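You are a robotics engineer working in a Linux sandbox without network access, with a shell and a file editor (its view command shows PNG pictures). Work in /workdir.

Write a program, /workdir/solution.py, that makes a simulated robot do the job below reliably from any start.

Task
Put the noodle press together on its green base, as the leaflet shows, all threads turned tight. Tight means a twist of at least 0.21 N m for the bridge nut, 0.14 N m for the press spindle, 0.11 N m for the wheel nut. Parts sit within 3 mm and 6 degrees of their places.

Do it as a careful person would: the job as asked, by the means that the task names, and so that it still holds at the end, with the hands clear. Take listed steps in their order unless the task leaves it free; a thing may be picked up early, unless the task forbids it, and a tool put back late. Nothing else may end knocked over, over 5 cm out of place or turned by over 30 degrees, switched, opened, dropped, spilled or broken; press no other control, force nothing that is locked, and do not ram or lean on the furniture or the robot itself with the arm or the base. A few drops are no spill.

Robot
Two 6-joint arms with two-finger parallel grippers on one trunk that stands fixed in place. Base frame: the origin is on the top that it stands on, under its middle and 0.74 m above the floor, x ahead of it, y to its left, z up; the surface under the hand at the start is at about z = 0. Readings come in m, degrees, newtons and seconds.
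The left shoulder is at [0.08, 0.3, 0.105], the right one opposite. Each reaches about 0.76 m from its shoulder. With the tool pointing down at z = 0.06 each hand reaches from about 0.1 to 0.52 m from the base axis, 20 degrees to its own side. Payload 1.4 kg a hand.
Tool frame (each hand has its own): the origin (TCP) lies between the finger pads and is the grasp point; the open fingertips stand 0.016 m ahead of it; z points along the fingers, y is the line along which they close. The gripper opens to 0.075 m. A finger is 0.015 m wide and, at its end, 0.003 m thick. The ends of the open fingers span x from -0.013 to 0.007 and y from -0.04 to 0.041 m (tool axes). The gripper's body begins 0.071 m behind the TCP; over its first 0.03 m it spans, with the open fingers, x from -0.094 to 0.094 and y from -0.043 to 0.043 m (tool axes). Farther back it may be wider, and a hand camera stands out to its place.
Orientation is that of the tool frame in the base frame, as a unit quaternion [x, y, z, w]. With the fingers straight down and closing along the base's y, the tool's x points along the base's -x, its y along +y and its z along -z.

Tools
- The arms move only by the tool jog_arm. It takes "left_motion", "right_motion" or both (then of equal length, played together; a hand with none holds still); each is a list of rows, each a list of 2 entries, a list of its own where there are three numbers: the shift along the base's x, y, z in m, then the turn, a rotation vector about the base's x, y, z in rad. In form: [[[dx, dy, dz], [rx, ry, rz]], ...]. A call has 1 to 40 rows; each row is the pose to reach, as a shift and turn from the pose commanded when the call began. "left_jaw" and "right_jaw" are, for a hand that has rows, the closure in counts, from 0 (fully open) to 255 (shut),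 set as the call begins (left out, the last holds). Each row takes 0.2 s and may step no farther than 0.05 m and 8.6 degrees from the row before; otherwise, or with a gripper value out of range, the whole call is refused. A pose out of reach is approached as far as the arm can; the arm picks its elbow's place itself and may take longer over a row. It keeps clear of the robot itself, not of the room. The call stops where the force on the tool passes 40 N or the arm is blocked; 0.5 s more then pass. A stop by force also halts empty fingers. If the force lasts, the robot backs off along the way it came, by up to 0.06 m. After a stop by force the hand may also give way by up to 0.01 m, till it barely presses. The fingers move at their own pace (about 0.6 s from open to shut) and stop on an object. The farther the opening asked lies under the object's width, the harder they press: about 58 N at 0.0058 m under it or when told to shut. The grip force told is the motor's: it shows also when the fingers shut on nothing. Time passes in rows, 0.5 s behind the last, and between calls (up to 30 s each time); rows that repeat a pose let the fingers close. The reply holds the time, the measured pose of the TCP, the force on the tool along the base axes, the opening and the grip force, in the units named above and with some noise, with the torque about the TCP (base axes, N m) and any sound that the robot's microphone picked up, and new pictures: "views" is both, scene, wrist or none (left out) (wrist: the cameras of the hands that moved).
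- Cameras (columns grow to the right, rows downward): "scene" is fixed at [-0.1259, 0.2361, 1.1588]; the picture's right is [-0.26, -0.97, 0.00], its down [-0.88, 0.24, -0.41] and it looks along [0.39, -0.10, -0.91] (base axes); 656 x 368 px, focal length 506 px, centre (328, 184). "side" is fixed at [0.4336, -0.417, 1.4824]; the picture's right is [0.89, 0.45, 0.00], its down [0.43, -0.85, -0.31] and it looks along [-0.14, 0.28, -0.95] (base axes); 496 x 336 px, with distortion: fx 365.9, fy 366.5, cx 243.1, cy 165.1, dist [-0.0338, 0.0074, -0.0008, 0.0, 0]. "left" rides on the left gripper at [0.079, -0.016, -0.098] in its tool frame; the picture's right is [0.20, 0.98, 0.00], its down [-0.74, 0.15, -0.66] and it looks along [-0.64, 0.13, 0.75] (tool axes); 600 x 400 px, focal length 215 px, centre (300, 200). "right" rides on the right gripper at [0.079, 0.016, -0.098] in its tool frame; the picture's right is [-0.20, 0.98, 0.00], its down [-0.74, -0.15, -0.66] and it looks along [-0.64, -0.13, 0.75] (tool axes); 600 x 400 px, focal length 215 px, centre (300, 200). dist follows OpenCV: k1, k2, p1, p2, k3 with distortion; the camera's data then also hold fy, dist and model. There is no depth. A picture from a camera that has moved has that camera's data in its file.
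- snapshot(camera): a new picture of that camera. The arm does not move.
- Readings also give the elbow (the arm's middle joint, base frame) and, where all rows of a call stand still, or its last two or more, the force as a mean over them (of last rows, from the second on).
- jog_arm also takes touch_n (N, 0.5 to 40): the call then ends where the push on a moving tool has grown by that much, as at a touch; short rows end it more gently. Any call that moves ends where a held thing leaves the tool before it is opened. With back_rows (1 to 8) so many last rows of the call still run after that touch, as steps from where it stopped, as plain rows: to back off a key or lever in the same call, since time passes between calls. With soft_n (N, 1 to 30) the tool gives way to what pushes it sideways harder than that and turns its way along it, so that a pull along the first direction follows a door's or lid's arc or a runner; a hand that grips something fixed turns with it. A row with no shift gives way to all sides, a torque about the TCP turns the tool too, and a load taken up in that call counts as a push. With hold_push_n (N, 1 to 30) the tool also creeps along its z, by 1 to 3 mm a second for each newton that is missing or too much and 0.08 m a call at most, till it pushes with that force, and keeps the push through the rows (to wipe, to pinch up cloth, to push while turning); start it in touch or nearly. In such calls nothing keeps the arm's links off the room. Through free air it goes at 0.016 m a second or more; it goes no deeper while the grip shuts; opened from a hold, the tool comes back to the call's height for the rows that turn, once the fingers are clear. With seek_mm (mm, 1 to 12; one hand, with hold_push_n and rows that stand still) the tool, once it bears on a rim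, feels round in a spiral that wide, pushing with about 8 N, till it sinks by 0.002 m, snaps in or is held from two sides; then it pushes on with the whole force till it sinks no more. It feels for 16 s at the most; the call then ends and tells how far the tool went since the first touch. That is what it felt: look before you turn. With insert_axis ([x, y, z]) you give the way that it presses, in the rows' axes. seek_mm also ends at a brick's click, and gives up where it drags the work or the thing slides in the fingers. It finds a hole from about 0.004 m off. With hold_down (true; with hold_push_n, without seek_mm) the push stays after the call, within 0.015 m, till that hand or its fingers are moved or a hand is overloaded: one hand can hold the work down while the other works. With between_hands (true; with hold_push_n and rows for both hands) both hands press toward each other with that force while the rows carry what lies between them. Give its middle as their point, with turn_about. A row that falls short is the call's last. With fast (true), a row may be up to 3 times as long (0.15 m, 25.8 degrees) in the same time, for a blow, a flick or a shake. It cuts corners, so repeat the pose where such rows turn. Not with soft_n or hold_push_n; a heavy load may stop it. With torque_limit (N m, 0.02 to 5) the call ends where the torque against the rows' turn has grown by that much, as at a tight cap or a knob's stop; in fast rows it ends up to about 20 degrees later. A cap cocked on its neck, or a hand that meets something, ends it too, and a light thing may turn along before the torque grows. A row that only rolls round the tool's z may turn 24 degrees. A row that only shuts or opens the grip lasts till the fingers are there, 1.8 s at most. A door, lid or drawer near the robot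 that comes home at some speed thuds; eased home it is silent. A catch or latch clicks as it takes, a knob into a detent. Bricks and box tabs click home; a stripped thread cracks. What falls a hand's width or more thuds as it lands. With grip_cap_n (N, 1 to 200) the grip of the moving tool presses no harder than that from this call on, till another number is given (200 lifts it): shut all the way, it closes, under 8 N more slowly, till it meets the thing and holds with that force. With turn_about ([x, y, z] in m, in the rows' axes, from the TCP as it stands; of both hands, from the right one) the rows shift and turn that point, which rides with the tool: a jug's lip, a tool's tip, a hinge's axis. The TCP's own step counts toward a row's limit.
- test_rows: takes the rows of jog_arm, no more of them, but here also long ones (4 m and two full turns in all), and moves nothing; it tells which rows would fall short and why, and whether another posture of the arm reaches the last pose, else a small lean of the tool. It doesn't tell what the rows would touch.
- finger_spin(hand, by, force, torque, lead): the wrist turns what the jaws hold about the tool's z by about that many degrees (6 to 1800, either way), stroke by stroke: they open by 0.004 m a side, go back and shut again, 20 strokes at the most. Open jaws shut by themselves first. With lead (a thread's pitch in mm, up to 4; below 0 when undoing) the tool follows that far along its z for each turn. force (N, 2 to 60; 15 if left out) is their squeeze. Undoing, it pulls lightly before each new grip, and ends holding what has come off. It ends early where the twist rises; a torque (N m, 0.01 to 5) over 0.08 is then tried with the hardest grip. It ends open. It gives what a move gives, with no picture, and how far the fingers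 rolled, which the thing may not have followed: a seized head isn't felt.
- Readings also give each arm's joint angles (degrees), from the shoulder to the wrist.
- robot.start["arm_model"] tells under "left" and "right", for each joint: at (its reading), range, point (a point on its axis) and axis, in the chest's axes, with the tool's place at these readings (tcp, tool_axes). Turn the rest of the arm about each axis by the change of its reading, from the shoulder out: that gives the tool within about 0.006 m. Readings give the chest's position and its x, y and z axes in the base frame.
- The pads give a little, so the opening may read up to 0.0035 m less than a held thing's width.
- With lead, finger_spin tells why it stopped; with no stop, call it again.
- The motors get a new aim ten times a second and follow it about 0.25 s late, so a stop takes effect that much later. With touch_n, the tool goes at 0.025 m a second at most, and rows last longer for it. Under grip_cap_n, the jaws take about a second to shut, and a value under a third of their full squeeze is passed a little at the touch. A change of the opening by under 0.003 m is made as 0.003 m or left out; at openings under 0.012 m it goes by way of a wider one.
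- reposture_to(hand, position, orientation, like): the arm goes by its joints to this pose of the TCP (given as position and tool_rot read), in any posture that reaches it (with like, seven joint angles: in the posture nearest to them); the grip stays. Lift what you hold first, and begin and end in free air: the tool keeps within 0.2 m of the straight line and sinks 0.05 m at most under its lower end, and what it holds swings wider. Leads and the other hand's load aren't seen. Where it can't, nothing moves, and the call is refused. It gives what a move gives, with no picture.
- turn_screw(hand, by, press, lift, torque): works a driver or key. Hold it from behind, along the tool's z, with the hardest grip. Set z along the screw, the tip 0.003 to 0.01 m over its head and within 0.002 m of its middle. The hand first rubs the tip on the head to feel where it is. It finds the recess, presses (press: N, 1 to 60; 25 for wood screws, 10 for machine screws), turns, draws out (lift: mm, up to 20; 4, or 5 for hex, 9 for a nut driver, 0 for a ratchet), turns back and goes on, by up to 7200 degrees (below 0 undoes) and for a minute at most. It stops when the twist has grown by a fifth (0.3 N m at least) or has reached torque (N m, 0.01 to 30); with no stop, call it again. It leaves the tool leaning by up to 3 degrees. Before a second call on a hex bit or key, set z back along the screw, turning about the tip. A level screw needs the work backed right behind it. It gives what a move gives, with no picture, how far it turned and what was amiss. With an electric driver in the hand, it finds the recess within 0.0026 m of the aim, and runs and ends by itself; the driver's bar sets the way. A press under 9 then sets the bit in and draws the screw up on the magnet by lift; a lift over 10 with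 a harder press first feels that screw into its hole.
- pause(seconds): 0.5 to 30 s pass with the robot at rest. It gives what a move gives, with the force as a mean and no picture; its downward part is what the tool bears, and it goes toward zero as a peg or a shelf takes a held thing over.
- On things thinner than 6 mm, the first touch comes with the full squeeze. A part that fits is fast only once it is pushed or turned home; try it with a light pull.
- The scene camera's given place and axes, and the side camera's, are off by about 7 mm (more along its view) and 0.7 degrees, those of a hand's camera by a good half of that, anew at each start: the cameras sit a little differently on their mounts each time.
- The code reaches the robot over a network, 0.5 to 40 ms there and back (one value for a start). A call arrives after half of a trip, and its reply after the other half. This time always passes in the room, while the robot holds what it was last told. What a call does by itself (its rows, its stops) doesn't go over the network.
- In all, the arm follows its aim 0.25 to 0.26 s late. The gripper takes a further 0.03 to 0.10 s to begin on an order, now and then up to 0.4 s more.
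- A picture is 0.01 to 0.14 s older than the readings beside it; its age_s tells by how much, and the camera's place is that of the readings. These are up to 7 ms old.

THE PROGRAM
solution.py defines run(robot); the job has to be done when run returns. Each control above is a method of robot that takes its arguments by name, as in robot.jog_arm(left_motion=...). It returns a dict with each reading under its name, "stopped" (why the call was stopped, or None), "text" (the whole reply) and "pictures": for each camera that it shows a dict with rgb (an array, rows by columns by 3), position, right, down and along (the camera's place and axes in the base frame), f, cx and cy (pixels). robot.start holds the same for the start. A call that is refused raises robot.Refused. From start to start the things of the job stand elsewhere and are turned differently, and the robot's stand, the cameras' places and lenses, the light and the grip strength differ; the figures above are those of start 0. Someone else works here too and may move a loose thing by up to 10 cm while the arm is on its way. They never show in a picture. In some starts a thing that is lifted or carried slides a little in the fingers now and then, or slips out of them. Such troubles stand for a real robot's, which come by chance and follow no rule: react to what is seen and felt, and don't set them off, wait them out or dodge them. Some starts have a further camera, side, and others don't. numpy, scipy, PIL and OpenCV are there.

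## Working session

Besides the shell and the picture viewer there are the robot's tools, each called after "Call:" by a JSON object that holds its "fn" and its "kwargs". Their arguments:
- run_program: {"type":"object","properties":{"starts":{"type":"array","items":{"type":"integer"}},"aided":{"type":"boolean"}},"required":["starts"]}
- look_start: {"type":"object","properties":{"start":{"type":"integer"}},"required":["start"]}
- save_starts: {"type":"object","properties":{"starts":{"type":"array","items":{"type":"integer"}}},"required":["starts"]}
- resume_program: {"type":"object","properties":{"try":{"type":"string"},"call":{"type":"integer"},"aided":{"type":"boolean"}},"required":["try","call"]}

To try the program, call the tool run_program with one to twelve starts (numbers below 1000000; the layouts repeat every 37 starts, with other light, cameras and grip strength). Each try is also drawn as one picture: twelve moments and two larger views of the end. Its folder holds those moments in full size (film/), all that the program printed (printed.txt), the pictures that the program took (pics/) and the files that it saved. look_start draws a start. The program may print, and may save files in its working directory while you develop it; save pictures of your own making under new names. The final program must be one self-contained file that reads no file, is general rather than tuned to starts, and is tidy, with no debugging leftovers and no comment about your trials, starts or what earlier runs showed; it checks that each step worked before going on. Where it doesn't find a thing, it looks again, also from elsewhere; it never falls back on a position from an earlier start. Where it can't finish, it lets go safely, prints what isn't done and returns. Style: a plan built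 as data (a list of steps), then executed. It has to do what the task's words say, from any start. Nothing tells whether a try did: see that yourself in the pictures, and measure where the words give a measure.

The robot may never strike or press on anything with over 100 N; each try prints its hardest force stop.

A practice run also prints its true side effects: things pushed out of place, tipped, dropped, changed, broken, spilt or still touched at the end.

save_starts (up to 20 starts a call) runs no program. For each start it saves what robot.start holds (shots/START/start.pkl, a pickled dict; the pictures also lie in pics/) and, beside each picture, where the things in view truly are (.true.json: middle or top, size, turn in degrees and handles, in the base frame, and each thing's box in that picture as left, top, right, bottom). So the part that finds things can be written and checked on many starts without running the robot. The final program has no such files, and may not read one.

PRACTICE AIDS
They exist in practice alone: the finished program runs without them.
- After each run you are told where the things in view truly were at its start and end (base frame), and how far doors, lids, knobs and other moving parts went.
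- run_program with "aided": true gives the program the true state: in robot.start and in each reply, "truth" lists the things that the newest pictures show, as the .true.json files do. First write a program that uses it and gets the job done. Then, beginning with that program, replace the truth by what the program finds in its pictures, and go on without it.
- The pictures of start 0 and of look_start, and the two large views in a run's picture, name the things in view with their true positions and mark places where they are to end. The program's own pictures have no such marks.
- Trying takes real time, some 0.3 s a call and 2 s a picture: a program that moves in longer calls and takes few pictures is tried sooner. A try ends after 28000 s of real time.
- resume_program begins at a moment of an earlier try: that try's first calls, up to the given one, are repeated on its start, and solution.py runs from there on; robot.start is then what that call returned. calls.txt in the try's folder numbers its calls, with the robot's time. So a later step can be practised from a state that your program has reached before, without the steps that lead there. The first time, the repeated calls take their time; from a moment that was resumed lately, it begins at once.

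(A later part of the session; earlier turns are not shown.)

```bash
cd /workdir; cat src/40_find*
```

```text
# ---------------------------------------------------------------- finding things

Sighting = namedtuple("Sighting", "view kind pixel point pose overlap")
STOCK = {"base": 1, "barrel yoke": 1, "press bridge": 1, "hand wheel": 1, "dough barrel": 1, "noodle die": 1,
         "wooden plunger": 1, "wooden block": 1, "tall pillar": 2, "short pillar": 2, "wheel nut": 1,
         "bridge nut": 2, "thrust pad": 1, "noodle sieve": 1, "drip pan": 1, "press spindle": 1}
LYING = {"press spindle"}
BARS = {"barrel yoke", "press bridge"}
TUMBLING = {"short pillar", "tall pillar", "noodle die", "dough barrel", "wooden plunger", "thrust pad", "bridge nut", "wheel nut"}
# Openings that tell one end of a thing from the other: their radius, and whether they are in its top.
MARKS = {"wooden plunger": (0.0105, True), "bridge nut": (0.004, False), "wheel nut": (0.0035, False)}


def paints_of(kind):
    return frozenset(piece.colour for piece in SHAPES[kind]) - UNPAINTED


def piece_corners(piece):
    angles = np.arange(16) * np.pi / 8
    rim = (np.array([(1, 1), (1, -1), (-1, 1), (-1, -1)]) * piece.half if piece.half
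           else piece.radius * np.c_[np.cos(angles), np.sin(angles)]) + [piece.x, 0]
    return np.vstack([np.c_[rim, np.full(len(rim), height)] for height in (piece.low, piece.high)])


@lru_cache(None)
def corners_of(kind):
    """Points that span a thing's painted pieces."""
    return np.vstack([piece_corners(piece) for piece in SHAPES[kind] if piece.colour in paints_of(kind)])


def blobs(view, paints):
    """Convex outlines of the patches of some colours that the view shows whole."""
    smooth = cv2.GaussianBlur(view.rgb, (0, 0), 0.7)
    mask = ((sum(likeness(colour, smooth) for colour in paints) > 0.5) & (view.open > 1.5)).astype(np.uint8)
    mask = cv2.morphologyEx(mask, cv2.MORPH_CLOSE, np.ones((3, 3), np.uint8))
    outlines = []
    for contour in cv2.findContours(mask, cv2.RETR_EXTERNAL, cv2.CHAIN_APPROX_NONE)[0]:
        if cv2.contourArea(contour) > 12 and view.is_open(contour[:, 0], 2.9).mean() > 0.85:
            outlines.append(cv2.convexHull(np.float32(contour + [[0.5, -0.4], [-0.4, 0.5], [1.4, 0.5], [0.5, 1.4]]).reshape(-1, 2)))
    return outlines


def centroid(outline):
    moments = cv2.moments(outline)
    return np.array([moments["m10"], moments["m01"]]) / max(moments["m00"], 1e-9)


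def on_plane(camera, rays, height):
    """Where rays (camera's frame) meet a level plane."""
    rays = rays @ np.swapaxes(camera[..., :3, :3], -1, -2)
    eye = camera[..., None, :3, 3]
    return eye + rays * ((height - eye[..., 2]) / np.minimum(rays[..., 2], -1e-3))[..., None]


@lru_cache(None)
def attitudes(kind):
    """The ways to rest on the table, centred on the origin: upright, on the side and upside down."""
    piece, half = max(SHAPES[kind], key=lambda piece: piece.half[1] if piece.half else piece.radius), height_of(kind) / 2
    heights = np.array([half, piece.half[1] if piece.half else piece.radius, half])
    return shift(z=heights) @ turn(0, np.array([0, 90, 180]) * DEG) @ shift(z=-half)


def explain(view, camera, outline, kind):
    """The sighting that takes a patch for a thing which stands on the table, if it can be there."""
    corners, pixel = corners_of(kind), centroid(outline)
    height = corners[:, 2].max() / 2
    spot = on_plane(camera, view.rays(pixel[None]), height)[0]
    if length(spot[:2] - [0.35, 0]) > 0.9 or length(spot - camera[:3, 3]) > 3 * camera[2, 3]:
        return None
    pose = shift(*spot[:2])
    if has_heading(kind, pose):
        _, sides, angle = cv2.minAreaRect(np.float32(on_plane(camera, view.rays(outline[:, 0]), height)[:, :2]))
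        pose = pose @ turn(2, (angle + 90 * (sides[0] < sides[1])) * DEG)
    for _ in range(2):
        drawn = cv2.convexHull(np.float32(view.project(carry(inverse(camera) @ pose, corners))))
        pose[:3, 3] += spot - on_plane(camera, view.rays(centroid(drawn)[None]), height)[0]
    shared = cv2.intersectConvexConvex(outline, drawn)[0]
    overlap = shared / (cv2.contourArea(outline) + cv2.contourArea(drawn) - shared)
    return Sighting(view, kind, pixel, carry(inverse(pose), spot[None])[0], pose, overlap)


def sightings(world, view, kinds, least_overlap):
    """Every way to explain one of the view's patches as a thing standing on the table."""
    camera = world.camera_at(view)[0]
    found = [explain(view, camera, outline, kind) for paints in dict.fromkeys(filter(None, map(paints_of, kinds)))
             for outline, kind in product(blobs(view, paints), kinds) if paints_of(kind) == paints]
    return [sighting for sighting in found if sighting and sighting.overlap > least_overlap]


def guess_wrist(world, hand, own, others):
    """Sets an arm's errors to the wrist offsets under which the sightings agree best."""
    offsets = np.mgrid[-10:10.1:1.0, -7:7.1:1.0, -10.5:10.6:1.5].reshape(3, -1).T * DEG
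    doubt = arm_doubt(hand)
    errors = offsets @ np.linalg.solve(doubt[3:6, 3:6], doubt[3:6])
    cameras = {view: true_links(hand, view.stances[hand].q, errors)[-1] @ world.mount(hand)
               for view in {sighting.view for sighting in own}}
    spots = [on_plane(cameras[s.view], s.view.rays(s.pixel[None]), s.point[2])[:, 0] for s in own]
    spots += [carry(s.pose, s.point[None]) for s in others]
    score = -0.1 * ((offsets / ARM_SPREAD[3:6]) ** 2).sum(1)
    for (i, first), (j, second) in product(enumerate(own), enumerate(own + others)):
        if i < j and first.kind == second.kind and first.view is not second.view:
            score += first.overlap * second.overlap / (1 + (length(spots[i] - spots[j]) / 0.015) ** 2)
    world.belief.mean[world.belief.index["arm", hand]] = errors[score.argmax()]


def agreeing_groups(found, radius):
    """Groups of sightings of one thing, the best first; a patch counts only once."""
    groups = []
    while found:
        spots, kinds = np.array([s.pose[:2, 3] for s in found]), np.array([s.kind for s in found])
        closeness = np.maximum(1 - (length(spots[:, None] - spots) / radius) ** 2, 0) * (kinds[:, None] == kinds)
        best = closeness[np.argmax(closeness @ np.array([s.overlap for s in found]) ** 4)]
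        groups.append([s for s, close in zip(found, best) if close > 0])
        used = {(s.view, tuple(s.pixel)) for s in groups[-1]}
        found = [s for s in found if (s.view, tuple(s.pixel)) not in used]
    return groups


def missing(world, kind):
    return sum(thing.kind == kind for thing in world.things) < STOCK[kind]


def has_room(world, kind, pose, but=None):
    """Whether a thing with this pose would be on the table and clear of the others."""
    if not missing(world, "base") and not on_table(world, middle_of(kind, pose)[:2]):
        return False
    return all(piece_distance(piece, middle_of(kind, inverse(world.pose(thing)) @ pose)) > 0.008
               and not (piece.bore and length((world.pose(thing) - pose)[:3, 3]) < 0.02)
               for thing in world.present if thing is not but for piece in SHAPES[thing.kind])


def has_heading(kind, pose):
    return SHAPES[kind][0].half or abs(pose[2, 2]) < 0.5


def resting_spread(kind, pose, millimetres, degrees):
    return spread_of([millimetres, millimetres, 0.05], [0.03, 0.03, degrees if has_heading(kind, pose) else 0.03])


def map_table(world, views):
    """Calibrates the arms and finds the coloured things, all from a round of views."""
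    for hand in SIDE:
        world.fit_mount([view for view in views if view.camera == hand])
    start = world.belief.mean.copy()
    found = {view: sightings(world, view, STOCK, 0.55) for view in views}
    trusted = set(world.mounts) - set(SIDE)
    for hand in 2 * sorted(SIDE, key=lambda hand: -sum(len(found[view]) for view in views if view.camera == hand)):
        guess_wrist(world, hand, [s for view in views if view.camera == hand for s in found[view]],
                    [s for view in views if view.camera in trusted - {hand} for s in found[view]])
        found.update({view: sightings(world, view, STOCK, 0.62) for view in views if view.camera == hand})
        trusted.add(hand)
    matches = []
    groups = agreeing_groups([s for view in views for s in found[view]], 0.03)
    for group in sorted(groups, key=lambda group: colour_of(group[0].kind) != "green"):
        kind = group[0].kind
        if len(group) >= 3 and missing(world, kind) and has_room(world, kind, group[0].pose):
            pose = max(group, key=lambda s: s.overlap).pose
            thing = world.add(kind, pose, resting_spread(kind, pose, 30, 4))
            matches += [Match(s.view, thing, np.tile(s.point, (2, 1)), np.eye(2), s.pixel, np.full(2, 0.04)) for s in group]
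    prior = world.prior()
    prior[0][:len(start)] = start
    world.adjust(prior, matches, 5.0)
    world.fit(views, prior=prior)


def backward(pose):
    """The base's frame, turned so that its x points to the back of the table."""
    return pose @ turn(2, np.pi / 2 * np.sign(pose[0, 1]))


def find_leaflet(world, views, base):
    """The leaflet leans behind the base; it is where the views show dense print."""
    behind = backward(world.pose(base))
    back, aside, yaw = np.mgrid[0.15:0.31:0.008, -0.16:0.161:0.01, -16:16.1:2].reshape(3, -1)
    poses = behind @ shift(back, aside, 0.004) @ turn(2, yaw * DEG) @ turn(1, -60 * DEG)
    face = [(up, side, 0) for up in (0.03, 0.1, 0.17, 0.24) for side in (-0.185, -0.09, 0, 0.09, 0.185)]
    frame = [(-0.02, side, 0) for _, side, _ in face[:5]] + [(up, side, 0) for up, _, _ in face[::5] for side in (-0.23, 0.23)]
    score = 0.0
    for view in views:
        grey = view.rgb.mean(2)
        ink = cv2.morphologyEx(grey, cv2.MORPH_BLACKHAT, np.ones((7, 7), np.uint8)) > 0.2
        ink = cv2.morphologyEx(np.float32(ink), cv2.MORPH_CLOSE, np.ones((15, 15), np.uint8))
        pixels = view.project(carry(inverse(world.camera_at(view)[0]) @ poses, np.array(face + frame)))
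        shown = view.is_open(pixels)
        score = score + ((sample(cv2.GaussianBlur(ink, (0, 0), 3), pixels) - 0.3) * shown) @ np.r_[np.ones(len(face)), -np.ones(len(frame))]
    return world.add("leaflet", poses[score.argmax()], spread_of(1, 1))


GRID = 2 * MM
TABLE = np.array([(-0.44, -0.66), (0.48, 0.66)])


def on_table(world, spots):
    """Whether spots (x, y) are on the table, in whose middle the base stands."""
    frame = backward(world.pose(world.the("base")))
    local = (spots - frame[:2, 3]) @ frame[:2, :2]
    return (local == local.clip(*TABLE)).all(-1)


def table_bounds(world):
    """The least and the greatest x and y of the table."""
    corners = carry(backward(world.pose(world.the("base"))), np.array(list(product(*TABLE.T, [0]))))[:, :2]
    return corners.min(0), corners.max(0)


def floor_height(world, spots):
    """How high what lies at these spots (x, y) rests: on the table or on the base's plate."""
    plate, base = SHAPES["base"][0], world.pose(world.the("base"))
    return plate.high * (np.abs((spots - base[:2, 3]) @ base[:2, :2]) < plate.half).all(-1)


def unexplained(world, view, camera, kind):
    """Pixels that may show a lost thing: not the gripper or a known thing nor, for bare steel, anything colourful."""
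    rgb, painted = cv2.blur(view.rgb, (5, 5)), bool(paints_of(kind))
    taken = np.uint8((rgb.min(2) < 0.72 * rgb.max(2)) & (not painted) | (view.open < 2))
    for thing in world.present:
        for piece in SHAPES[thing.kind]:
            corners = carry(inverse(camera) @ world.thing_at(thing, view.stances)[0], piece_corners(piece))
            if (corners[:, 2] > 0.02).any() and not (painted and piece is SHAPES["base"][0] and piece.colour != colour_of(kind)):
                cv2.fillConvexPoly(taken, cv2.convexHull(np.int32(view.project(corners[corners[:, 2] > 0.02]))), 1)
    return np.float32(1 - cv2.dilate(taken, np.ones((3, 3) if painted else (7, 7), np.uint8)))


def telltale(colour, view, pixels):
    """What gives a material away at a grid of pixels: bright ridges, edges or its paint.

    An edge is a complex number whose angle is twice that of its normal.
    """
    if colour == "rim":
        raised = cv2.morphologyEx(cv2.GaussianBlur(view.rgb.mean(2), (0, 0), 0.6), cv2.MORPH_TOPHAT, np.ones((5, 5), np.uint8))
        return sample(raised**2 / (raised**2 + 0.05**2), pixels)
    if colour == "steel":
        slopes = np.gradient(cv2.GaussianBlur(sample(view.rgb.mean(2), pixels), (0, 0), 0.6))
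        slope = slopes[0] + 1j * slopes[1]
        return slope**2 / (np.abs(slope) ** 2 + 0.04**2)
    return likeness(colour, sample(cv2.GaussianBlur(view.rgb, (0, 0), 0.7), pixels))


def level_map(world, views, spots, kind):
    """What gives a kind of thing away, averaged over the views on a grid of spots."""
    total, weights = 0.0, 1.0
    for view in views:
        camera = world.camera_at(view)[0]
        seen = carry(inverse(camera), spots)
        pixels = view.project(seen)
        coarse = spots[::4, ::4]
        hidden = balls_hide(world.robot_balls(view), camera[:3, 3], coarse.reshape(-1, 3)).reshape(coarse.shape[:2])
        weight = (sample(unexplained(world, view, camera, kind), pixels) * cv2.resize(np.float32(~hidden), spots.shape[1::-1])
                  * (seen[..., 2] > 0.02) * (view.focal[0] / 200) * camera[2, 3] ** 2 / length(seen) ** 3)
        total, weights = total + weight * telltale(colour_of(kind), view, pixels), weights + weight
    return total / weights


def template(kind, pose, height):
    """The pattern that a thing with this pose leaves on a level map at that height."""
    cells = int(bounding_ball(kind)[1] / GRID) + 10
    x, y = np.mgrid[-cells:cells + 1, -cells:cells + 1] * GRID
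    if colour_of(kind) == "rim":
        off = (np.hypot(x, y) - (SHAPES[kind][0].radius + SHAPES[kind][0].bore) / 2) / (2.5 * MM)
        ring = (1 - off**2) * np.exp(-off**2 / 2)
        return ring / ring.clip(0).sum()
    local = carry(inverse(pose), np.dstack([x, y, 0 * x + height]))
    away = np.min([piece_distance(piece, local) for piece in SHAPES[kind]], 0)
    inside = ramp(away, GRID / 2, -GRID / 2)
    if colour_of(kind) == "steel":
        slopes = np.gradient(cv2.GaussianBlur(inside, (0, 0), 0.8))
        edge = (slopes[0] + 1j * slopes[1]) ** 2
        return (edge - gaussian_filter(edge, 8)) / np.abs(edge).sum()
    border = (away < 0.008 + min(height, SHAPES[kind][0].radius) / 2) - inside
    return gaussian_filter(inside / inside.sum() - 0.6 * border / border.sum(), 0.3 * SHAPES[kind][0].radius / GRID)


def likely_poses(world, views, kind, attitude, middle, reach, count):
    """The likeliest poses of a thing that rests in this attitude within reach of a place."""
    bounds = table_bounds(world)
    low, high = (middle.clip(*bounds) + [[-reach], [reach]]).clip(*bounds)
    x, y = np.mgrid[low[0]:high[0]:GRID, low[1]:high[1]:GRID]
    z, height = floor_height(world, np.dstack([x, y])), middle_of(kind, attitude)[2] * (2 if colour_of(kind) == "rim" else 1)
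    levels = (0.4, 1.6) if paints_of(kind) and not has_heading(kind, attitude) else [1]
    field = sum(level_map(world, views, np.dstack([x, y, z + level * height]), kind) for level in levels)
    poses = turn(2, np.arange(24 if has_heading(kind, attitude) else 1) * 15 * DEG) @ attitude
    scores = np.array([sum(cv2.filter2D(np.float32(part(field)), -1, part(pattern).copy()) for part in (np.real, np.imag))
                       for pattern in (template(kind, pose, height) for pose in poses)])
    squat = kind in TUMBLING and attitude[2, 2] < 0.5 and 1.2 * height < height_of(kind) < 2.5 * height
    best, guesses = np.where(on_table(world, np.dstack([x, y])), scores.max(0), -np.inf), []
    for _ in range(count):
        cell = np.unravel_index(best.argmax(), best.shape)
        pose = poses[scores[:, cell[0], cell[1]].argmax()]
        guesses += [shift(x[cell], y[cell], z[cell]) @ turn(2, yaw * DEG) @ pose for yaw in range(0, 180, 45 if squat else 180)]
        if len(SHAPES[kind]) > 1 and not squat:
            guesses.append(end_for_end(kind, guesses[-1]))
        best[np.hypot(x - x[cell], y - y[cell]) < 0.04] = -np.inf
    return guesses


def align_spokes(world, views, wheel):
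    """Turns the wheel's frame so that a spoke lies along its x."""
    angles, wave = np.arange(120) * 3 * DEG, 0
    ring = np.c_[np.cos(angles), np.sin(angles), 0 * angles + 0.25] * 26 * MM
    for view in views:
        seen = carry(inverse(world.camera_at(view)[0]) @ world.thing_at(wheel, view.stances)[0], ring)
        pixels = view.project(seen)
        red = likeness("red", sample(view.rgb, pixels[None]))[0]
        wave += ((red - 0.4) * view.is_open(pixels) * np.exp(6j * angles) / length(seen) ** 2).sum()
    wheel.anchor = wheel.anchor @ turn(2, np.angle(wave) / 6)


def end_for_end(kind, pose):
    """The pose of a thing that takes the same room the other way round."""
    piece = max(SHAPES[kind], key=lambda piece: piece.radius)
    return pose @ shift(z=piece.low + piece.high if kind in LYING else height_of(kind)) @ turn(1, np.pi)


def mark_vote(world, view, thing):
    """How strongly a view speaks for (above 0) or against the thing's opening being at the end where it is believed."""
    (radius, on_top), top = MARKS[thing.kind], height_of(thing.kind)
    seen = inverse(world.camera_at(view)[0]) @ world.pose(thing)
    eye = inverse(seen)[:3, 3]
    sees_top, angles = eye[2] > top / 2, np.arange(24) * 15 * DEG
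    end = sees_top * top * UP
    rings = np.array([radius - 0.002, radius + 0.002])[:, None, None] * np.c_[np.cos(angles), np.sin(angles), 0 * angles]
    pixels = view.project(carry(seen, (end + rings).reshape(-1, 3))).reshape(2, -1, 2)
    shown = view.is_open(pixels).all(0)
    if shown.mean() < 0.6:
        return 0.0
    inner, outer = sample(cv2.GaussianBlur(view.rgb.mean(2), (0, 0), 0.8), pixels[:, shown])
    contrast = (np.abs(outer - inner) / (outer + 0.05)).mean()
    weight = ramp(abs(unit(eye - end)[2]), 0.35, 0.8) / length(eye - end) ** 2
    return np.clip(np.log(contrast / 0.12), -1, 1) * (weight if sees_top == on_top else -weight)


def settle_attitude(world, views, thing):
    """Tells from close views whether a thing is propped up on something, and which end of it is which."""
    kind, pose = thing.kind, world.pose(thing)
    if len(SHAPES[kind]) > 1:
        world.try_poses(views, thing, [pose, end_for_end(kind, pose)], spread_of([2, 2, 1], [1.5, 1.5, 4]), 0)
    support = world.supports(world.fit(views, [thing])).get(thing, 1)
    world.try_poses(views, thing, [world.pose(thing)], spread_of(5, 8), support + 0.12)
    if kind in MARKS and sum(mark_vote(world, view, thing) for view in views) < 0:
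        world.put(thing, end_for_end(kind, world.pose(thing)), resting_spread(kind, pose, 1.5, 2))


NEARBY, ANYWHERE = 0.14, 2.0


def least_support(kind):
    """The support from which a thing counts as found; bare steel shows poorly against the table."""
    return 0.35 if colour_of(kind) == "steel" else 0.5


def locate(world, views, thing, reach, to_beat, tumbled=False, ruled_out=(), hunches=()):
    """Seeks a thing in the views, within reach of where it was; tells whether it is found."""
    kind, last = thing.kind, middle_of(thing.kind, world.pose(thing))[:2]
    most, tumbled = 26 if tumbled else 12, tumbled and kind in TUMBLING | BARS
    search = partial(likely_poses, world, views, kind, middle=last, reach=reach + 0.06)
    groups = agreeing_groups([s for view in views for s in sightings(world, view, [kind], 0.55)], 0.02)
    guesses = [max(group, key=lambda s: s.overlap).pose for group in groups if has_room(world, kind, group[0].pose, thing)][:6]
    if not paints_of(kind):
        guesses = search(attitudes(kind)[int(kind in LYING)], count=12)
    elif tumbled:
        guesses += [pose for attitude in attitudes(kind)[:2] for pose in search(attitude, count=2 if hunches else 4)]
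    else:
        guesses += [pose for pose in search(attitudes(kind)[0], count=2 if reach < ANYWHERE else 6) if pose[2, 2] > 0]
    guesses = [pose for pose in [*guesses, *hunches]
               if length(middle_of(kind, pose)[:2] - last) < reach and has_room(world, kind, pose, thing)
               and all(length(middle_of(kind, pose) - place) > 0.025 for place in ruled_out)][:most]
    doubt = np.clip(0.15 * bounding_ball(kind)[1] / MM * tumbled, 2.5, 8)
    if not world.try_poses(views, thing, guesses, spread_of([doubt, doubt, 0.05], [0.03, 0.03, 5]), to_beat):
        return False
    thing.lost = False
    return True


def take_stock(world, views):
    """Seeks the things that are missing, and those whose outlines fit poorly; tells whether all are known then."""
    for kind in STOCK:
        while missing(world, kind):
            world.lose(world.add(kind, np.eye(4), spread_of(1, 1)))
    supports = world.supports(world.fit(views))
    for thing in world.things:
        support, lost = supports.get(thing, 0), thing.lost
        if thing.kind in STOCK and thing.kind != "base" and support < least_support(thing.kind) + 0.1:
            thing.lost = True
            thing.lost = not locate(world, views, thing, ANYWHERE, max(support + 0.1, least_support(thing.kind))) and lost
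    return len(world.present) == len(world.things)


def built_support(supports):
    """The mean support of the base and what is fitted to it; 1 if none of that shows."""
    weights = [2 if thing.kind == "base" else int(thing.fitted) for thing in supports]
    return np.average(list(supports.values()), weights=weights) if any(weights) else 1.0


def follow_base(world, views):
    """Seeks the base anew together with all that is fitted to it; tells how far its corners have gone."""
    base, before = world.the("base"), world.belief
    was, built = world.pose(base), [base] + [thing for thing in world.present if thing.fitted]
    riding = {thing: inverse(was) @ world.pose(thing) for thing in built[1:]}
    x, y, yaw = np.mgrid[-1:2, -1:2, -1:2].reshape(3, -1)
    sighted = [sighting.pose for view in views for sighting in sightings(world, view, ["base"], 0.45)]
    sighted = [pose @ turn(2, np.pi * (pose[:, 0] @ was[:, 0] < 0)) for pose in sighted if length((pose - was)[:3, 3]) < NEARBY]
    support = built_support(world.supports(world.fit(views, built)))
    best = max(support + 0.18, 0.62), before, [thing.anchor for thing in built]
    for pose in [*sighted, *was @ shift(0.017 * x, 0.017 * y) @ turn(2, 6 * DEG * yaw)]:
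        world.belief = before.copy()
        world.put(base, pose, resting_spread("base", was, 7, 2.5))
        for thing, place in riding.items():
            world.put(thing, pose @ place, spread_of(0.7, 0.4), base)
        supports = world.supports(world.fit(views, built))
        if supports and built_support(supports) > best[0]:
            best = built_support(supports), world.belief, [thing.anchor for thing in built]
    world.belief = best[1]
    for thing, anchor in zip(built, best[2]):
        thing.anchor = anchor
    return length(carry(world.pose(base), corners_of("base")) - carry(was, corners_of("base"))).max()
```

```bash
cd /workdir; cat src/70_job*
```

```text
# ---------------------------------------------------------------- the job

# A part goes to x on the base, in or on another part.  Heights (mm) are those of its foot: where it
# begins to engage and where it ends.  It goes the last millimetres (turn) only by turning, and a
# thread must then bear the torque (N m).
Step = namedtuple("Step", "kind x on entry seat turn torque", defaults=[0, 0])
PLAN = [
    Step("drip pan", 0, "base", 22, 18),
    Step("noodle sieve", 0, "drip pan", 35, 21),
    Step("short pillar", ROD_X, "base", 211, 18),
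    Step("short pillar", -ROD_X, "base", 211, 18),
    Step("barrel yoke", 0, "base", 211, 73),
    Step("noodle die", 0, "barrel yoke", 89, 83),
    Step("dough barrel", 0, "noodle die", 97, 86),
    Step("wooden plunger", 0, "dough barrel", 146, 86),
    Step("thrust pad", 0, "wooden plunger", 165, 158),
    Step("tall pillar", ROD_X, "base", 211, 83),
    Step("tall pillar", -ROD_X, "base", 211, 83),
    Step("press bridge", 0, "base", 211, 183),
    Step("bridge nut", ROD_X, "base", 211, 197, 7.3, 0.21),
    Step("bridge nut", -ROD_X, "base", 211, 197, 7.3, 0.21),
    Step("press spindle", 0, "press bridge", 207, 176, 9.5, 0.14),
    Step("hand wheel", 0, "press spindle", 247, 225, 9),
    Step("wheel nut", 0, "press spindle", 247, 237, 5.5, 0.11),
]
OUTLOOKS = np.array([[-12, -15, 87, 80, -8, -72], [-2, -22, 99, 78, -33, -99], [54, -2, 88, 77, -53, -106],
                     [89, -20, 108, 81, -64, -104], [58, -18, 94, 81, 21, 72], [1, -24, 104, 81, 42, 104]]) * DEG
SURVEY = [*OUTLOOKS[:4], PARK, *OUTLOOKS[4:], PARK]
SWINGS = np.array([0, -16, 10]) * DEG
ATTEMPTS = 16


class Job:
    def __init__(self, robot):
        self.robot, self.world = robot, World()
        self.mishaps = Trouble, robot.Refused, ValueError, cv2.error
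        self.world.note(robot.start)
        self.arms = {hand: Arm(robot, self.world, hand) for hand in SIDE}
        self.views, self.wanted = [], None
        self.ruled_out, self.failed_grips, self.spent_spots = [], [], []

    # ------------------------------------------------------------ seeing

    def rise(self, arm):
        """Lifts the tool straight up, leaning it outward as much as the wrist needs."""
        start = arm.pose
        tilts = np.arange(0, 60, 2)[:, None] * DEG * np.r_[0, 0, 0, np.sin(arm.q[0]), -np.cos(arm.q[0]), 0]
        path = [arm.q]
        for height in np.arange(0.015, 0.28 - start[2, 3], 0.015):
            q = arm.joints(shift(z=height) @ nudged(start, tilts))
            path.append(q[np.minimum(joint_leeway(q), 3 * DEG).argmax()])
        if len(path) > 1:
            arm.follow(paced(arm.hand, np.array(path), 0.5))

    def pictures(self, *arms):
        """New views from the cameras of these arms."""
        reply = self.robot.jog_arm(views="wrist", **{arm.hand + "_motion": [[[0, 0, 0], [0, 0, 0]]] for arm in arms})
        self.world.note(reply)
        for arm in self.arms.values():
            arm.check_hold(reply)
        return [self.world.view(arm.hand, reply["pictures"][arm.hand]) for arm in arms]

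    def overviews(self):
        return [self.world.view(camera, self.robot.snapshot(camera=camera)["pictures"][camera])
                for camera in self.robot.start["pictures"] if camera not in SIDE]

    @contextmanager
    def keeping_views(self):
        try:
            yield
        finally:
            self.world.kept = []

    def gather(self, swing):
        """Adds views of the whole table to the kept ones, from outlooks that are swung aside by an angle."""
        for hand, postures in (("left", [PARK]), ("right", SURVEY), ("left", SURVEY)):
            for q in postures:
                self.arms[hand].travel(mirrored(hand, q if q is PARK else q + np.r_[swing, np.zeros(5)]))
                if q is not PARK:
                    self.world.kept += self.pictures(self.arms[hand])
        self.world.kept += self.overviews()

    def survey(self):
        world = self.world
        world.kept = [world.view(camera, picture) for camera, picture in self.robot.start["pictures"].items()]
        for arm in self.arms.values():
            self.rise(arm)
        for swing in SWINGS:
            self.gather(swing)
            if sum(len(sightings(world, view, ["base"], 0.6)) for view in world.kept) >= 4:
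                break
        map_table(world, world.kept)
        if missing(world, "base"):
            raise Trouble("the base is nowhere to be seen")
        find_leaflet(world, world.kept, world.the("base"))
        world.add("wall", backward(world.pose(world.the("base"))), spread_of(1, 1))
        if not take_stock(world, world.kept):
            self.gather(SWINGS[1])
            take_stock(world, world.kept)
        align_spokes(world, world.kept, world.the("hand wheel"))
        world.kept = []

    def look(self, *arms):
        """Fits the world to new pictures from these arms; gives each seen thing's support."""
        self.views = self.pictures(*arms)
        supports = self.study(self.views)
        doubtful = built_support(supports) < 0.3 * len(arms)
        if doubtful and follow_base(self.world, self.views + self.overviews()) > 0.006:
            raise Trouble("the base has shifted")
        return supports

    def study(self, views):
        world = self.world
        for thing in world.present:
            if thing.holder:
                world.loosen(thing, spread_of([0.4, 0.1, 0.4], 0.5), np.zeros(3))
            else:
                world.loosen(thing, resting_spread(thing.kind, thing.anchor, 0.3, 0.1))
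        supports, changed = world.supports(world.fit(views)), False
        for thing, support in supports.items():
            if thing.holder:
                changed |= self.follow_slide(views, thing, support)
            elif support < 0.3 and not thing.fitted and thing.kind != "base":
                if paints_of(thing.kind) or thing is self.wanted or len(views) > 2:
                    thing.lost = True
                    changed |= locate(world, views, thing, NEARBY, least_support(thing.kind) + 0.1)
                    thing.lost = False
            if thing.kind == "hand wheel" and not thing.holder and (support > 0.3 or changed):
                align_spokes(world, views, thing)
        return world.supports(world.fit(views)) if changed else supports

    def follow_slide(self, views, thing, support):
        """Tries whether the views show a held thing slid or tipped in the fingers."""
        if support > (0.9 if len(views) > 1 else 0.6):
            return False
        world, arm, large = self.world, self.arms[thing.holder], bounding_ball(thing.kind)[1] > 0.025
        top = max([0] + [piece.high for piece in SHAPES[thing.kind] if 2.2 * piece.radius > arm.opening])
        slides = [(drop, 0) for drop in np.arange(0, max(top - inverse(world.local(thing))[2, 3], MM), 0.007)]
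        if support < 0.75:
            slides += product((0, 0.007), (0, -10, 10) if large else [0])
        poses = [shift(*-drop * arm.pose[2, :3]) @ turn(1, angle * DEG) @ world.local(thing) for drop, angle in dict.fromkeys(slides)]
        if support < 0.4:
            poses.append(inverse(arm.hold.pose))
        return world.try_poses(views, thing, poses, spread_of([2.5, 1, 2.5], [2, 4, 2] if large else [1, 2, 1]), support + 0.06)

    def find_on_base(self, step, thing):
        """Looks from two sides whether a thing is in its place, or stuck on the way there."""
        world, seat = self.world, self.seat_pose(step)
        for arm in sorted(self.arms.values(), key=lambda arm: length((arm.pose - seat)[:3, 3])):
            arm.travel(viewpoint(world, arm.space(), middle_of(thing.kind, seat), 0.22, 40 * DEG))
        support = self.look(*self.arms.values()).get(thing, 0.65)
        poses = list(seat @ shift(z=np.linspace(step.turn, step.entry - step.seat, 3) * MM))
        for piece in SHAPES[thing.kind]:
            if piece.colour == "hole":
                poses += list(poses[0] @ shift(piece.x) @ turn(2, np.array([8, -8, 16, -16]) * DEG) @ shift(-piece.x))
        if world.try_poses(self.views, thing, [seat, *poses], spread_of(4, 4), max(support - 0.05, 0.4)):
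            thing.lost = False
        thing.fitted = self.sits(thing, seat, step.turn * MM * bool(step.torque))

    def sits(self, thing, seat, leeway=0.0):
        """Whether the thing is seen on its seat, or up to so far above it."""
        pose = inverse(seat) @ self.world.pose(thing)
        off = pose[:3, 3] - np.clip(pose[2, 3], 0, leeway) * UP
        return not thing.lost and length(off) < 0.0035 and pose[2, 2] > np.cos(6 * DEG)

    def look_at(self, arm, point, distance, elevation, across=None):
        """Adds a view of a point on the table to the kept ones."""
        self.park(self.arms[OTHER[arm.hand]])
        arm.travel(viewpoint(self.world, arm.space(), point, distance, elevation * DEG, across))
        self.look(arm)
        self.world.kept += self.views

    def nearest_arms(self, point):
        return sorted(self.arms.values(), key=lambda arm: length(arm_root(arm.hand) - point))

    def find(self, thing):
        """Seeks a lost thing: from over its last place with either hand, then all over the table."""
        world = self.world
        last = middle_of(thing.kind, world.pose(thing)) * [1, 1, 0]
        with self.keeping_views():
            for arm in self.nearest_arms(last):
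                self.look_at(arm, last, 0.32, 65)
                reach = NEARBY * (2 if paints_of(thing.kind) else 1)
                if locate(world, world.kept, thing, reach, least_support(thing.kind) + 0.1, True, self.ruled_out):
                    break
            else:
                self.gather(RANDOM.uniform(*SWINGS[1:]))
                self.study(world.kept[2:])
                if not locate(world, world.kept, thing, ANYWHERE, least_support(thing.kind), True, self.ruled_out):
                    self.ruled_out = []
                    raise Trouble("it is nowhere to be seen")
        if thing.kind in TUMBLING | BARS:
            self.inspect(thing)

    def inspect(self, thing):
        """Looks closely at a thing, from above and from where its ends differ most, to tell how it rests."""
        world, kind = self.world, thing.kind
        arm = self.nearest_arms(world.pose(thing)[:3, 3])[0]
        with self.keeping_views():
            for distance, elevation in ((0.18, 70), (0.13 + height_of(kind) / 2, 35)):
                pose = world.pose(thing)
                across = pose[:3, 2] if kind in LYING else np.cross(UP, pose[:3, 2])
                self.look_at(arm, middle_of(kind, pose), distance, elevation, across)
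                thing.lost = True
                locate(world, world.kept, thing, 0.06, 0.3, True, hunches=[pose])
            if thing.lost:
                self.ruled_out.append(middle_of(kind, world.pose(thing)))
                raise Trouble("a close look doesn't show it")
            settle_attitude(world, world.kept, thing)

    # ------------------------------------------------------------ taking and setting down

    def park(self, arm):
        if joint_travel(arm.q - mirrored(arm.hand, PARK)) > 0.03:
            arm.travel(mirrored(arm.hand, PARK))

    def untangle(self):
        """Makes room when an arm is hemmed in: each hand backs off to where it has most, and an empty one parks."""
        for arm in self.arms.values():
            with suppress(*self.mishaps):
                poses = shift(*0.02 * np.mgrid[-1:2, -1:2, 0:3].reshape(3, -1)) @ arm.pose
                q = arm.joints(poses)
                rooms = arm.space().room(q) + arm.space().room((q + arm.q) / 2)
                arm.glide(poses[np.argmax(rooms - (joint_leeway(q) < 0))], 0.3)
                if not arm.held:
                    self.park(arm)

    def allowed(self, hand, pose):
        """Whether a grip is worth trying: it hasn't failed, and the robot's own guard lets the tool there."""
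        arm = self.arms[hand]
        if any(length(step_between(pose, failed) / spread_of(15, 20)) < 1 for failed in self.failed_grips):
            return False
        if min(length(pose[:2, 3] - arm_root(side)[:2]) for side in SIDE) > 0.27 and pose[0, 3] > 0.2:
            return True
        self.park(self.arms[OTHER[hand]])
        rows = step_between(tool_pose(hand, arm.aim), tool_pose(hand, np.linspace(arm.aim, arm.joints(shift(z=-0.004) @ pose), 40)))
        return not re.search(r"40 \(row", self.robot.test_rows(**{hand + "_motion": rows.reshape(-1, 2, 3).tolist()})["text"])

    def approach(self, thing, transfer):
        """Puts the open fingers round the thing, checking on the way that it is there; tells whether they got there."""
        world, arm, hold = self.world, self.arms[transfer.hand], transfer.hold

        def above(height):
            pose = world.pose(thing) @ transfer.spin @ hold.pose
            return pose @ shift(z=-height) if transfer.towed or thing.holder else shift(z=height) @ pose

        planned, clear, arm.hold = above(0), above(hover(thing.kind)), hold
        if not thing.holder:
            self.park(self.arms[OTHER[arm.hand]])
        arm.stay(opening=hold.opening)
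        arm.travel(arm.joints(clear))
        for height in (0.015, 0.0):
            if self.look(arm).get(thing, 1) < least_support(thing.kind) - 0.19 and not thing.holder:
                self.ruled_out.append(middle_of(thing.kind, world.pose(thing)))
                self.failed_grips.append(planned)
                world.lose(thing)
            if thing.lost or length(step_between(planned, above(0)) / spread_of(12, 12)) > 1:
                arm.glide(clear)
                raise Trouble("it isn't where it was")
            arm.glide(above(height))
        return arm.settle(above(0), 1.2 * MM) < 0.004

    def pick(self, thing, transfer):
        arm = self.arms[transfer.hand]
        grasped = self.approach(thing, transfer) and arm.grasp()
        taken_at, lift = arm.pose, shift(z=lift_for(self.world, thing))
        if grasped:
            arm.attach(thing, transfer.spin)
            arm.glide(lift @ taken_at, 0.4)
            if arm.read("force")[2] > -8 or (arm.pose - lift @ taken_at)[2, 3] > -0.025:
                arm.settle(lift @ taken_at, 0.012, 1)
                self.look(arm)
                return
        self.failed_grips.append(taken_at)
        arm.release()
        arm.glide(lift @ taken_at)
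        self.look(arm)
        raise Trouble("the fingers didn't get it")

    def turn_over(self, thing):
        """Passes a thing that is held from beneath to the other hand, which holds it from above."""
        giver, taker = self.arms[thing.holder], self.arms[OTHER[thing.holder]]
        transfer = Chooser(self.world, thing).meeting(giver)
        giver.travel(giver.joints(transfer.goal @ inverse(self.world.local(thing))))
        grasped = self.approach(thing, transfer) and taker.grasp()
        emptied = giver if grasped else taker
        emptied.release()
        if grasped:
            taker.attach(thing, transfer.spin)
        emptied.glide(emptied.pose @ shift(z=-hover(thing.kind)))
        self.look(giver, taker)
        if not grasped:
            raise BadGrip("the other hand didn't get it")

    def tow(self, thing, transfer):
        """Drags the thing over the table, and looks where it has got to."""
        world, arm = self.world, self.arms[transfer.hand]
        way = shift(*(transfer.goal - world.pose(thing))[:2, 3])
        self.approach(thing, transfer)
        arm.stay(opening=0, grip_cap_n=30)
        arm.glide(way @ arm.pose, 0.25, push=0 if transfer.hold.width else 3, pressing=True)
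        arm.release()
        arm.glide(arm.pose @ shift(z=-hover(thing.kind)))
        world.put(thing, transfer.goal, spread_of(1, 1))
        world.lose(thing)

    def watch(self, berth, elevation):
        """Sends the other hand to where its camera sees the berth's entry from the side."""
        world, arm, watcher = self.world, berth.arm, self.arms[OTHER[berth.arm.hand]]
        space, mouth = Space(world, watcher.hand, watcher.opening, other_q=berth.postures()), berth.seat()[:3, 3] + berth.entry * UP
        across = mouth - (arm.pose @ world.mount(arm.hand))[:3, 3]
        watcher.travel(viewpoint(world, space, mouth, 0.18, elevation, across))

    def bring(self, berth, elevation=20 * DEG):
        """Carries the held thing to just over its entry, and lines it up under both cameras."""
        arm = berth.arm
        self.park(self.arms[OTHER[arm.hand]])
        arm.travel(arm.joints(berth.tool(berth.entry + 0.022)))
        self.watch(berth, elevation)
        for height in (0.01, 0.004):
            self.look(*self.arms.values())
            arm.glide(berth.tool(berth.entry + height))
        arm.settle(berth.tool(berth.entry + 0.003), 0.9 * MM)

    def let_go(self, berth, height=0.0, on=None):
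        """Leaves the thing at this height over its seat; tells whether both cameras then show it there."""
        world, arm, thing = self.world, berth.arm, berth.thing
        left_at, seat = world.pose(thing), shift(z=height) @ berth.seat()
        aside = np.clip((left_at - seat)[:2, 3], -MM, MM) if on else (left_at - seat)[:2, 3]
        arm.release()
        thing.fitted = bool(on)
        world.put(thing, shift(*aside) @ seat @ turn(2, yaw_of(inverse(seat) @ left_at)),
                  spread_of([1, 1, 0.5], [0.3, 0.3, 1]) if on else resting_spread(thing.kind, seat, 2, 2), on)
        arm.glide(shift(z=0.02) @ arm.pose, 0.4)
        views = self.pictures(*self.arms.values())
        support = self.study(views).get(thing, 1)
        if support < 0.6 and not world.try_poses(views, thing, [left_at], spread_of(3, 4), max(support + 0.2, 0.55)) and support < 0.25:
            world.lose(thing)
        arm.glide(shift(z=berth.entry - height - berth.rest + 0.008) @ arm.pose, 0.6)
        return self.sits(thing, shift(z=height) @ berth.seat())

    def set_down(self, arm, spot=None):
        """Puts the held thing on the table."""
        if spot is None:
            spot = Chooser(self.world, arm.held, self.spent_spots).spot_for(arm.hand, arm.hold)
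        self.spent_spots.append(middle_of(arm.held.kind, spot))
        berth = Berth(arm, arm.held, spot.copy, hover(arm.held.kind) - 0.022, False)
        self.bring(berth, 30 * DEG)
        berth.sink(0, 0.5 * MM)
        self.let_go(berth)

    def lower(self, arm):
        """Puts the held thing straight down on whatever is under it."""
        start, thing = arm.pose, arm.held
        for _ in range(40):
            arm.nudge(np.r_[-0.01 * UP, 0, 0, 0])
            if arm.read("force")[2] > 5.5:
                break
        arm.release()
        self.world.lose(thing)
        arm.glide(start)

    def put_away(self, arm):
        try:
            self.set_down(arm)
        except BadGrip:
            self.lower(arm)

    # ------------------------------------------------------------ the steps

    def place_of(self, step):
        return self.world.pose(self.world.the("base")) @ shift(step.x * MM, 0, step.seat * MM)

    def seat_pose(self, step):
        """Where a part goes in: as near to its place as the part that takes it allows."""
        seat, below = self.place_of(step), self.world.pose(self.world.the(step.on))
        aside = (below @ shift(step.x * MM, 0, step.entry * MM - below[2, 3]) - seat)[:2, 3]
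        return shift(*unit(aside) * max(length(aside) - 0.5 * MM, 0)) @ seat

    def take(self, step, thing):
        """Gets the thing into a hand, held so that it can go to its place."""
        for _ in range(6):
            if thing.lost:
                self.find(thing)
            if thing.kind in LYING:
                self.inspect(thing)
            rise = (step.entry - step.seat) * MM + 0.025
            transfer = Chooser(self.world, thing, self.spent_spots).choose(self.seat_pose(step), rise, step.turn > 0, self.allowed)
            if not transfer:
                self.failed_grips = []
                self.world.lose(thing)
                raise Trouble("neither hand can take it where it seems to be")
            if transfer.towed:
                self.tow(thing, transfer)
                continue
            self.pick(thing, transfer)
            if thing.kind in BARS and self.world.pose(thing)[2, 2] < 0.7:
                self.turn_over(thing)
            if transfer.goal is None:
                return
            self.set_down(self.arms[thing.holder], transfer.goal)
        raise Trouble("no grip suits its place")

    def fit(self, step, thing, attempt):
        """Puts the held thing in its place, or into the start of its thread."""
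        arm = self.arms[thing.holder]
        berth = Berth(arm, thing, partial(self.seat_pose, step), (step.entry - step.seat) * MM, step.turn > 0,
                      slide=0.04 if step.x and not step.turn else 0.0)
        self.bring(berth, (20, 40, 10)[attempt % 3] * DEG)
        height, look = step.turn * MM if step.torque else 0.0, partial(self.look, *self.arms.values())
        try:
            berth.insert(step.turn * MM + berth.rest, look)
            if step.turn and not step.torque:
                berth.key()
            look()
            if not berth.is_down(height + berth.rest) or length(berth.offset[:2]) > 0.005:
                raise Trouble("it doesn't go in")
            if step.torque:
                berth.start_thread()
            if not (step.turn or step.x):
                berth.centre(self.place_of(step))
        except Trouble:
            if berth.withdraw() or not arm.held:
                raise
        thing.fitted = self.let_go(berth, height, self.world.the("base"))
        if not thing.fitted:
            raise Trouble("it doesn't sit in its place")

    def screw(self, step, thing):
        """Turns a thing that has caught its thread down till it is tight."""
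        world, chooser = self.world, Chooser(self.world, thing)
        hand, hold = chooser.options[chooser.rate_goal(self.seat_pose(step), 0.035, True).argmax()]
        arm, seat = self.arms[hand], partial(self.seat_pose, step)
        arm.hold, height = hold, np.clip((world.pose(thing) - seat())[2, 3], MM, step.turn * MM)
        berth = Berth(arm, thing, seat, 0.012, True)
        self.park(self.arms[OTHER[hand]])
        arm.stay(opening=hold.opening)
        arm.travel(arm.joints(berth.tool(height + 0.025)))
        self.watch(berth, 20 * DEG)
        self.look(*self.arms.values())
        arm.glide(berth.tool(height))
        arm.settle(berth.tool(height), 1.2 * MM)
        world.loosen(thing, spread_of([0, 0, step.turn / 2], 0))
        try:
            berth.tighten(height, step.torque)
        except Trouble:
            arm.release()
            arm.glide(shift(z=0.025) @ arm.pose)
            self.look(*self.arms.values())
            raise
        world.put(thing, seat(), spread_of(1, 1))
        if not self.let_go(berth, 0.0, world.the("base")):
            raise Trouble("it is tight short of its place")

    def do(self, step):
        """Carries a step out; after a mishap it goes on from whatever state that left."""
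        spare = [thing for thing in self.world.things if thing.kind == step.kind and not thing.fitted]
        thing = min(spare, key=lambda thing: (thing.lost, length((self.world.pose(thing) - self.seat_pose(step))[:2, 3])))
        self.wanted, regrip = thing, False
        self.ruled_out, self.failed_grips, self.spent_spots = [], [], []
        for attempt in range(ATTEMPTS):
            held_before = bool(thing.holder)
            try:
                if thing.holder and regrip:
                    self.put_away(self.arms[thing.holder])
                    if thing.kind in TUMBLING and not thing.lost:
                        self.inspect(thing)
                aside = length((self.world.pose(thing) - self.seat_pose(step))[:2, 3])
                if not (thing.fitted or thing.holder) and aside < (0.08 if thing.lost else 0.02):
                    self.find_on_base(step, thing)
                if not (thing.fitted or thing.holder):
                    self.take(step, thing)
                if not thing.fitted:
                    self.fit(step, thing, attempt)
                if step.torque:
                    self.screw(step, thing)
                return
            except self.mishaps as trouble:
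                print(f"{step.kind}: {trouble}")
                regrip = isinstance(trouble, BadGrip) or (held_before and not regrip)
                if isinstance(trouble, NoWay):
                    self.untangle()
        raise Trouble(f"the {step.kind} could not be fitted")

    def leave(self):
        """Sets down what is still held, and clears the hands off the work."""
        for arm in sorted(self.arms.values(), key=lambda arm: not arm.held):
            for empty in (self.put_away, self.put_away, self.lower):
                with suppress(*self.mishaps):
                    if arm.held:
                        empty(arm)
            with suppress(*self.mishaps):
                self.park(arm)


def run(robot):
    job, steps = Job(robot), list(PLAN)
    try:
        job.survey()
        while steps:
            job.do(steps[0])
            steps.pop(0)
    except job.mishaps as trouble:
        print(f"Stopped: {trouble}.  Not done: {', '.join(step.kind for step in steps)}.")
    job.leave()
```

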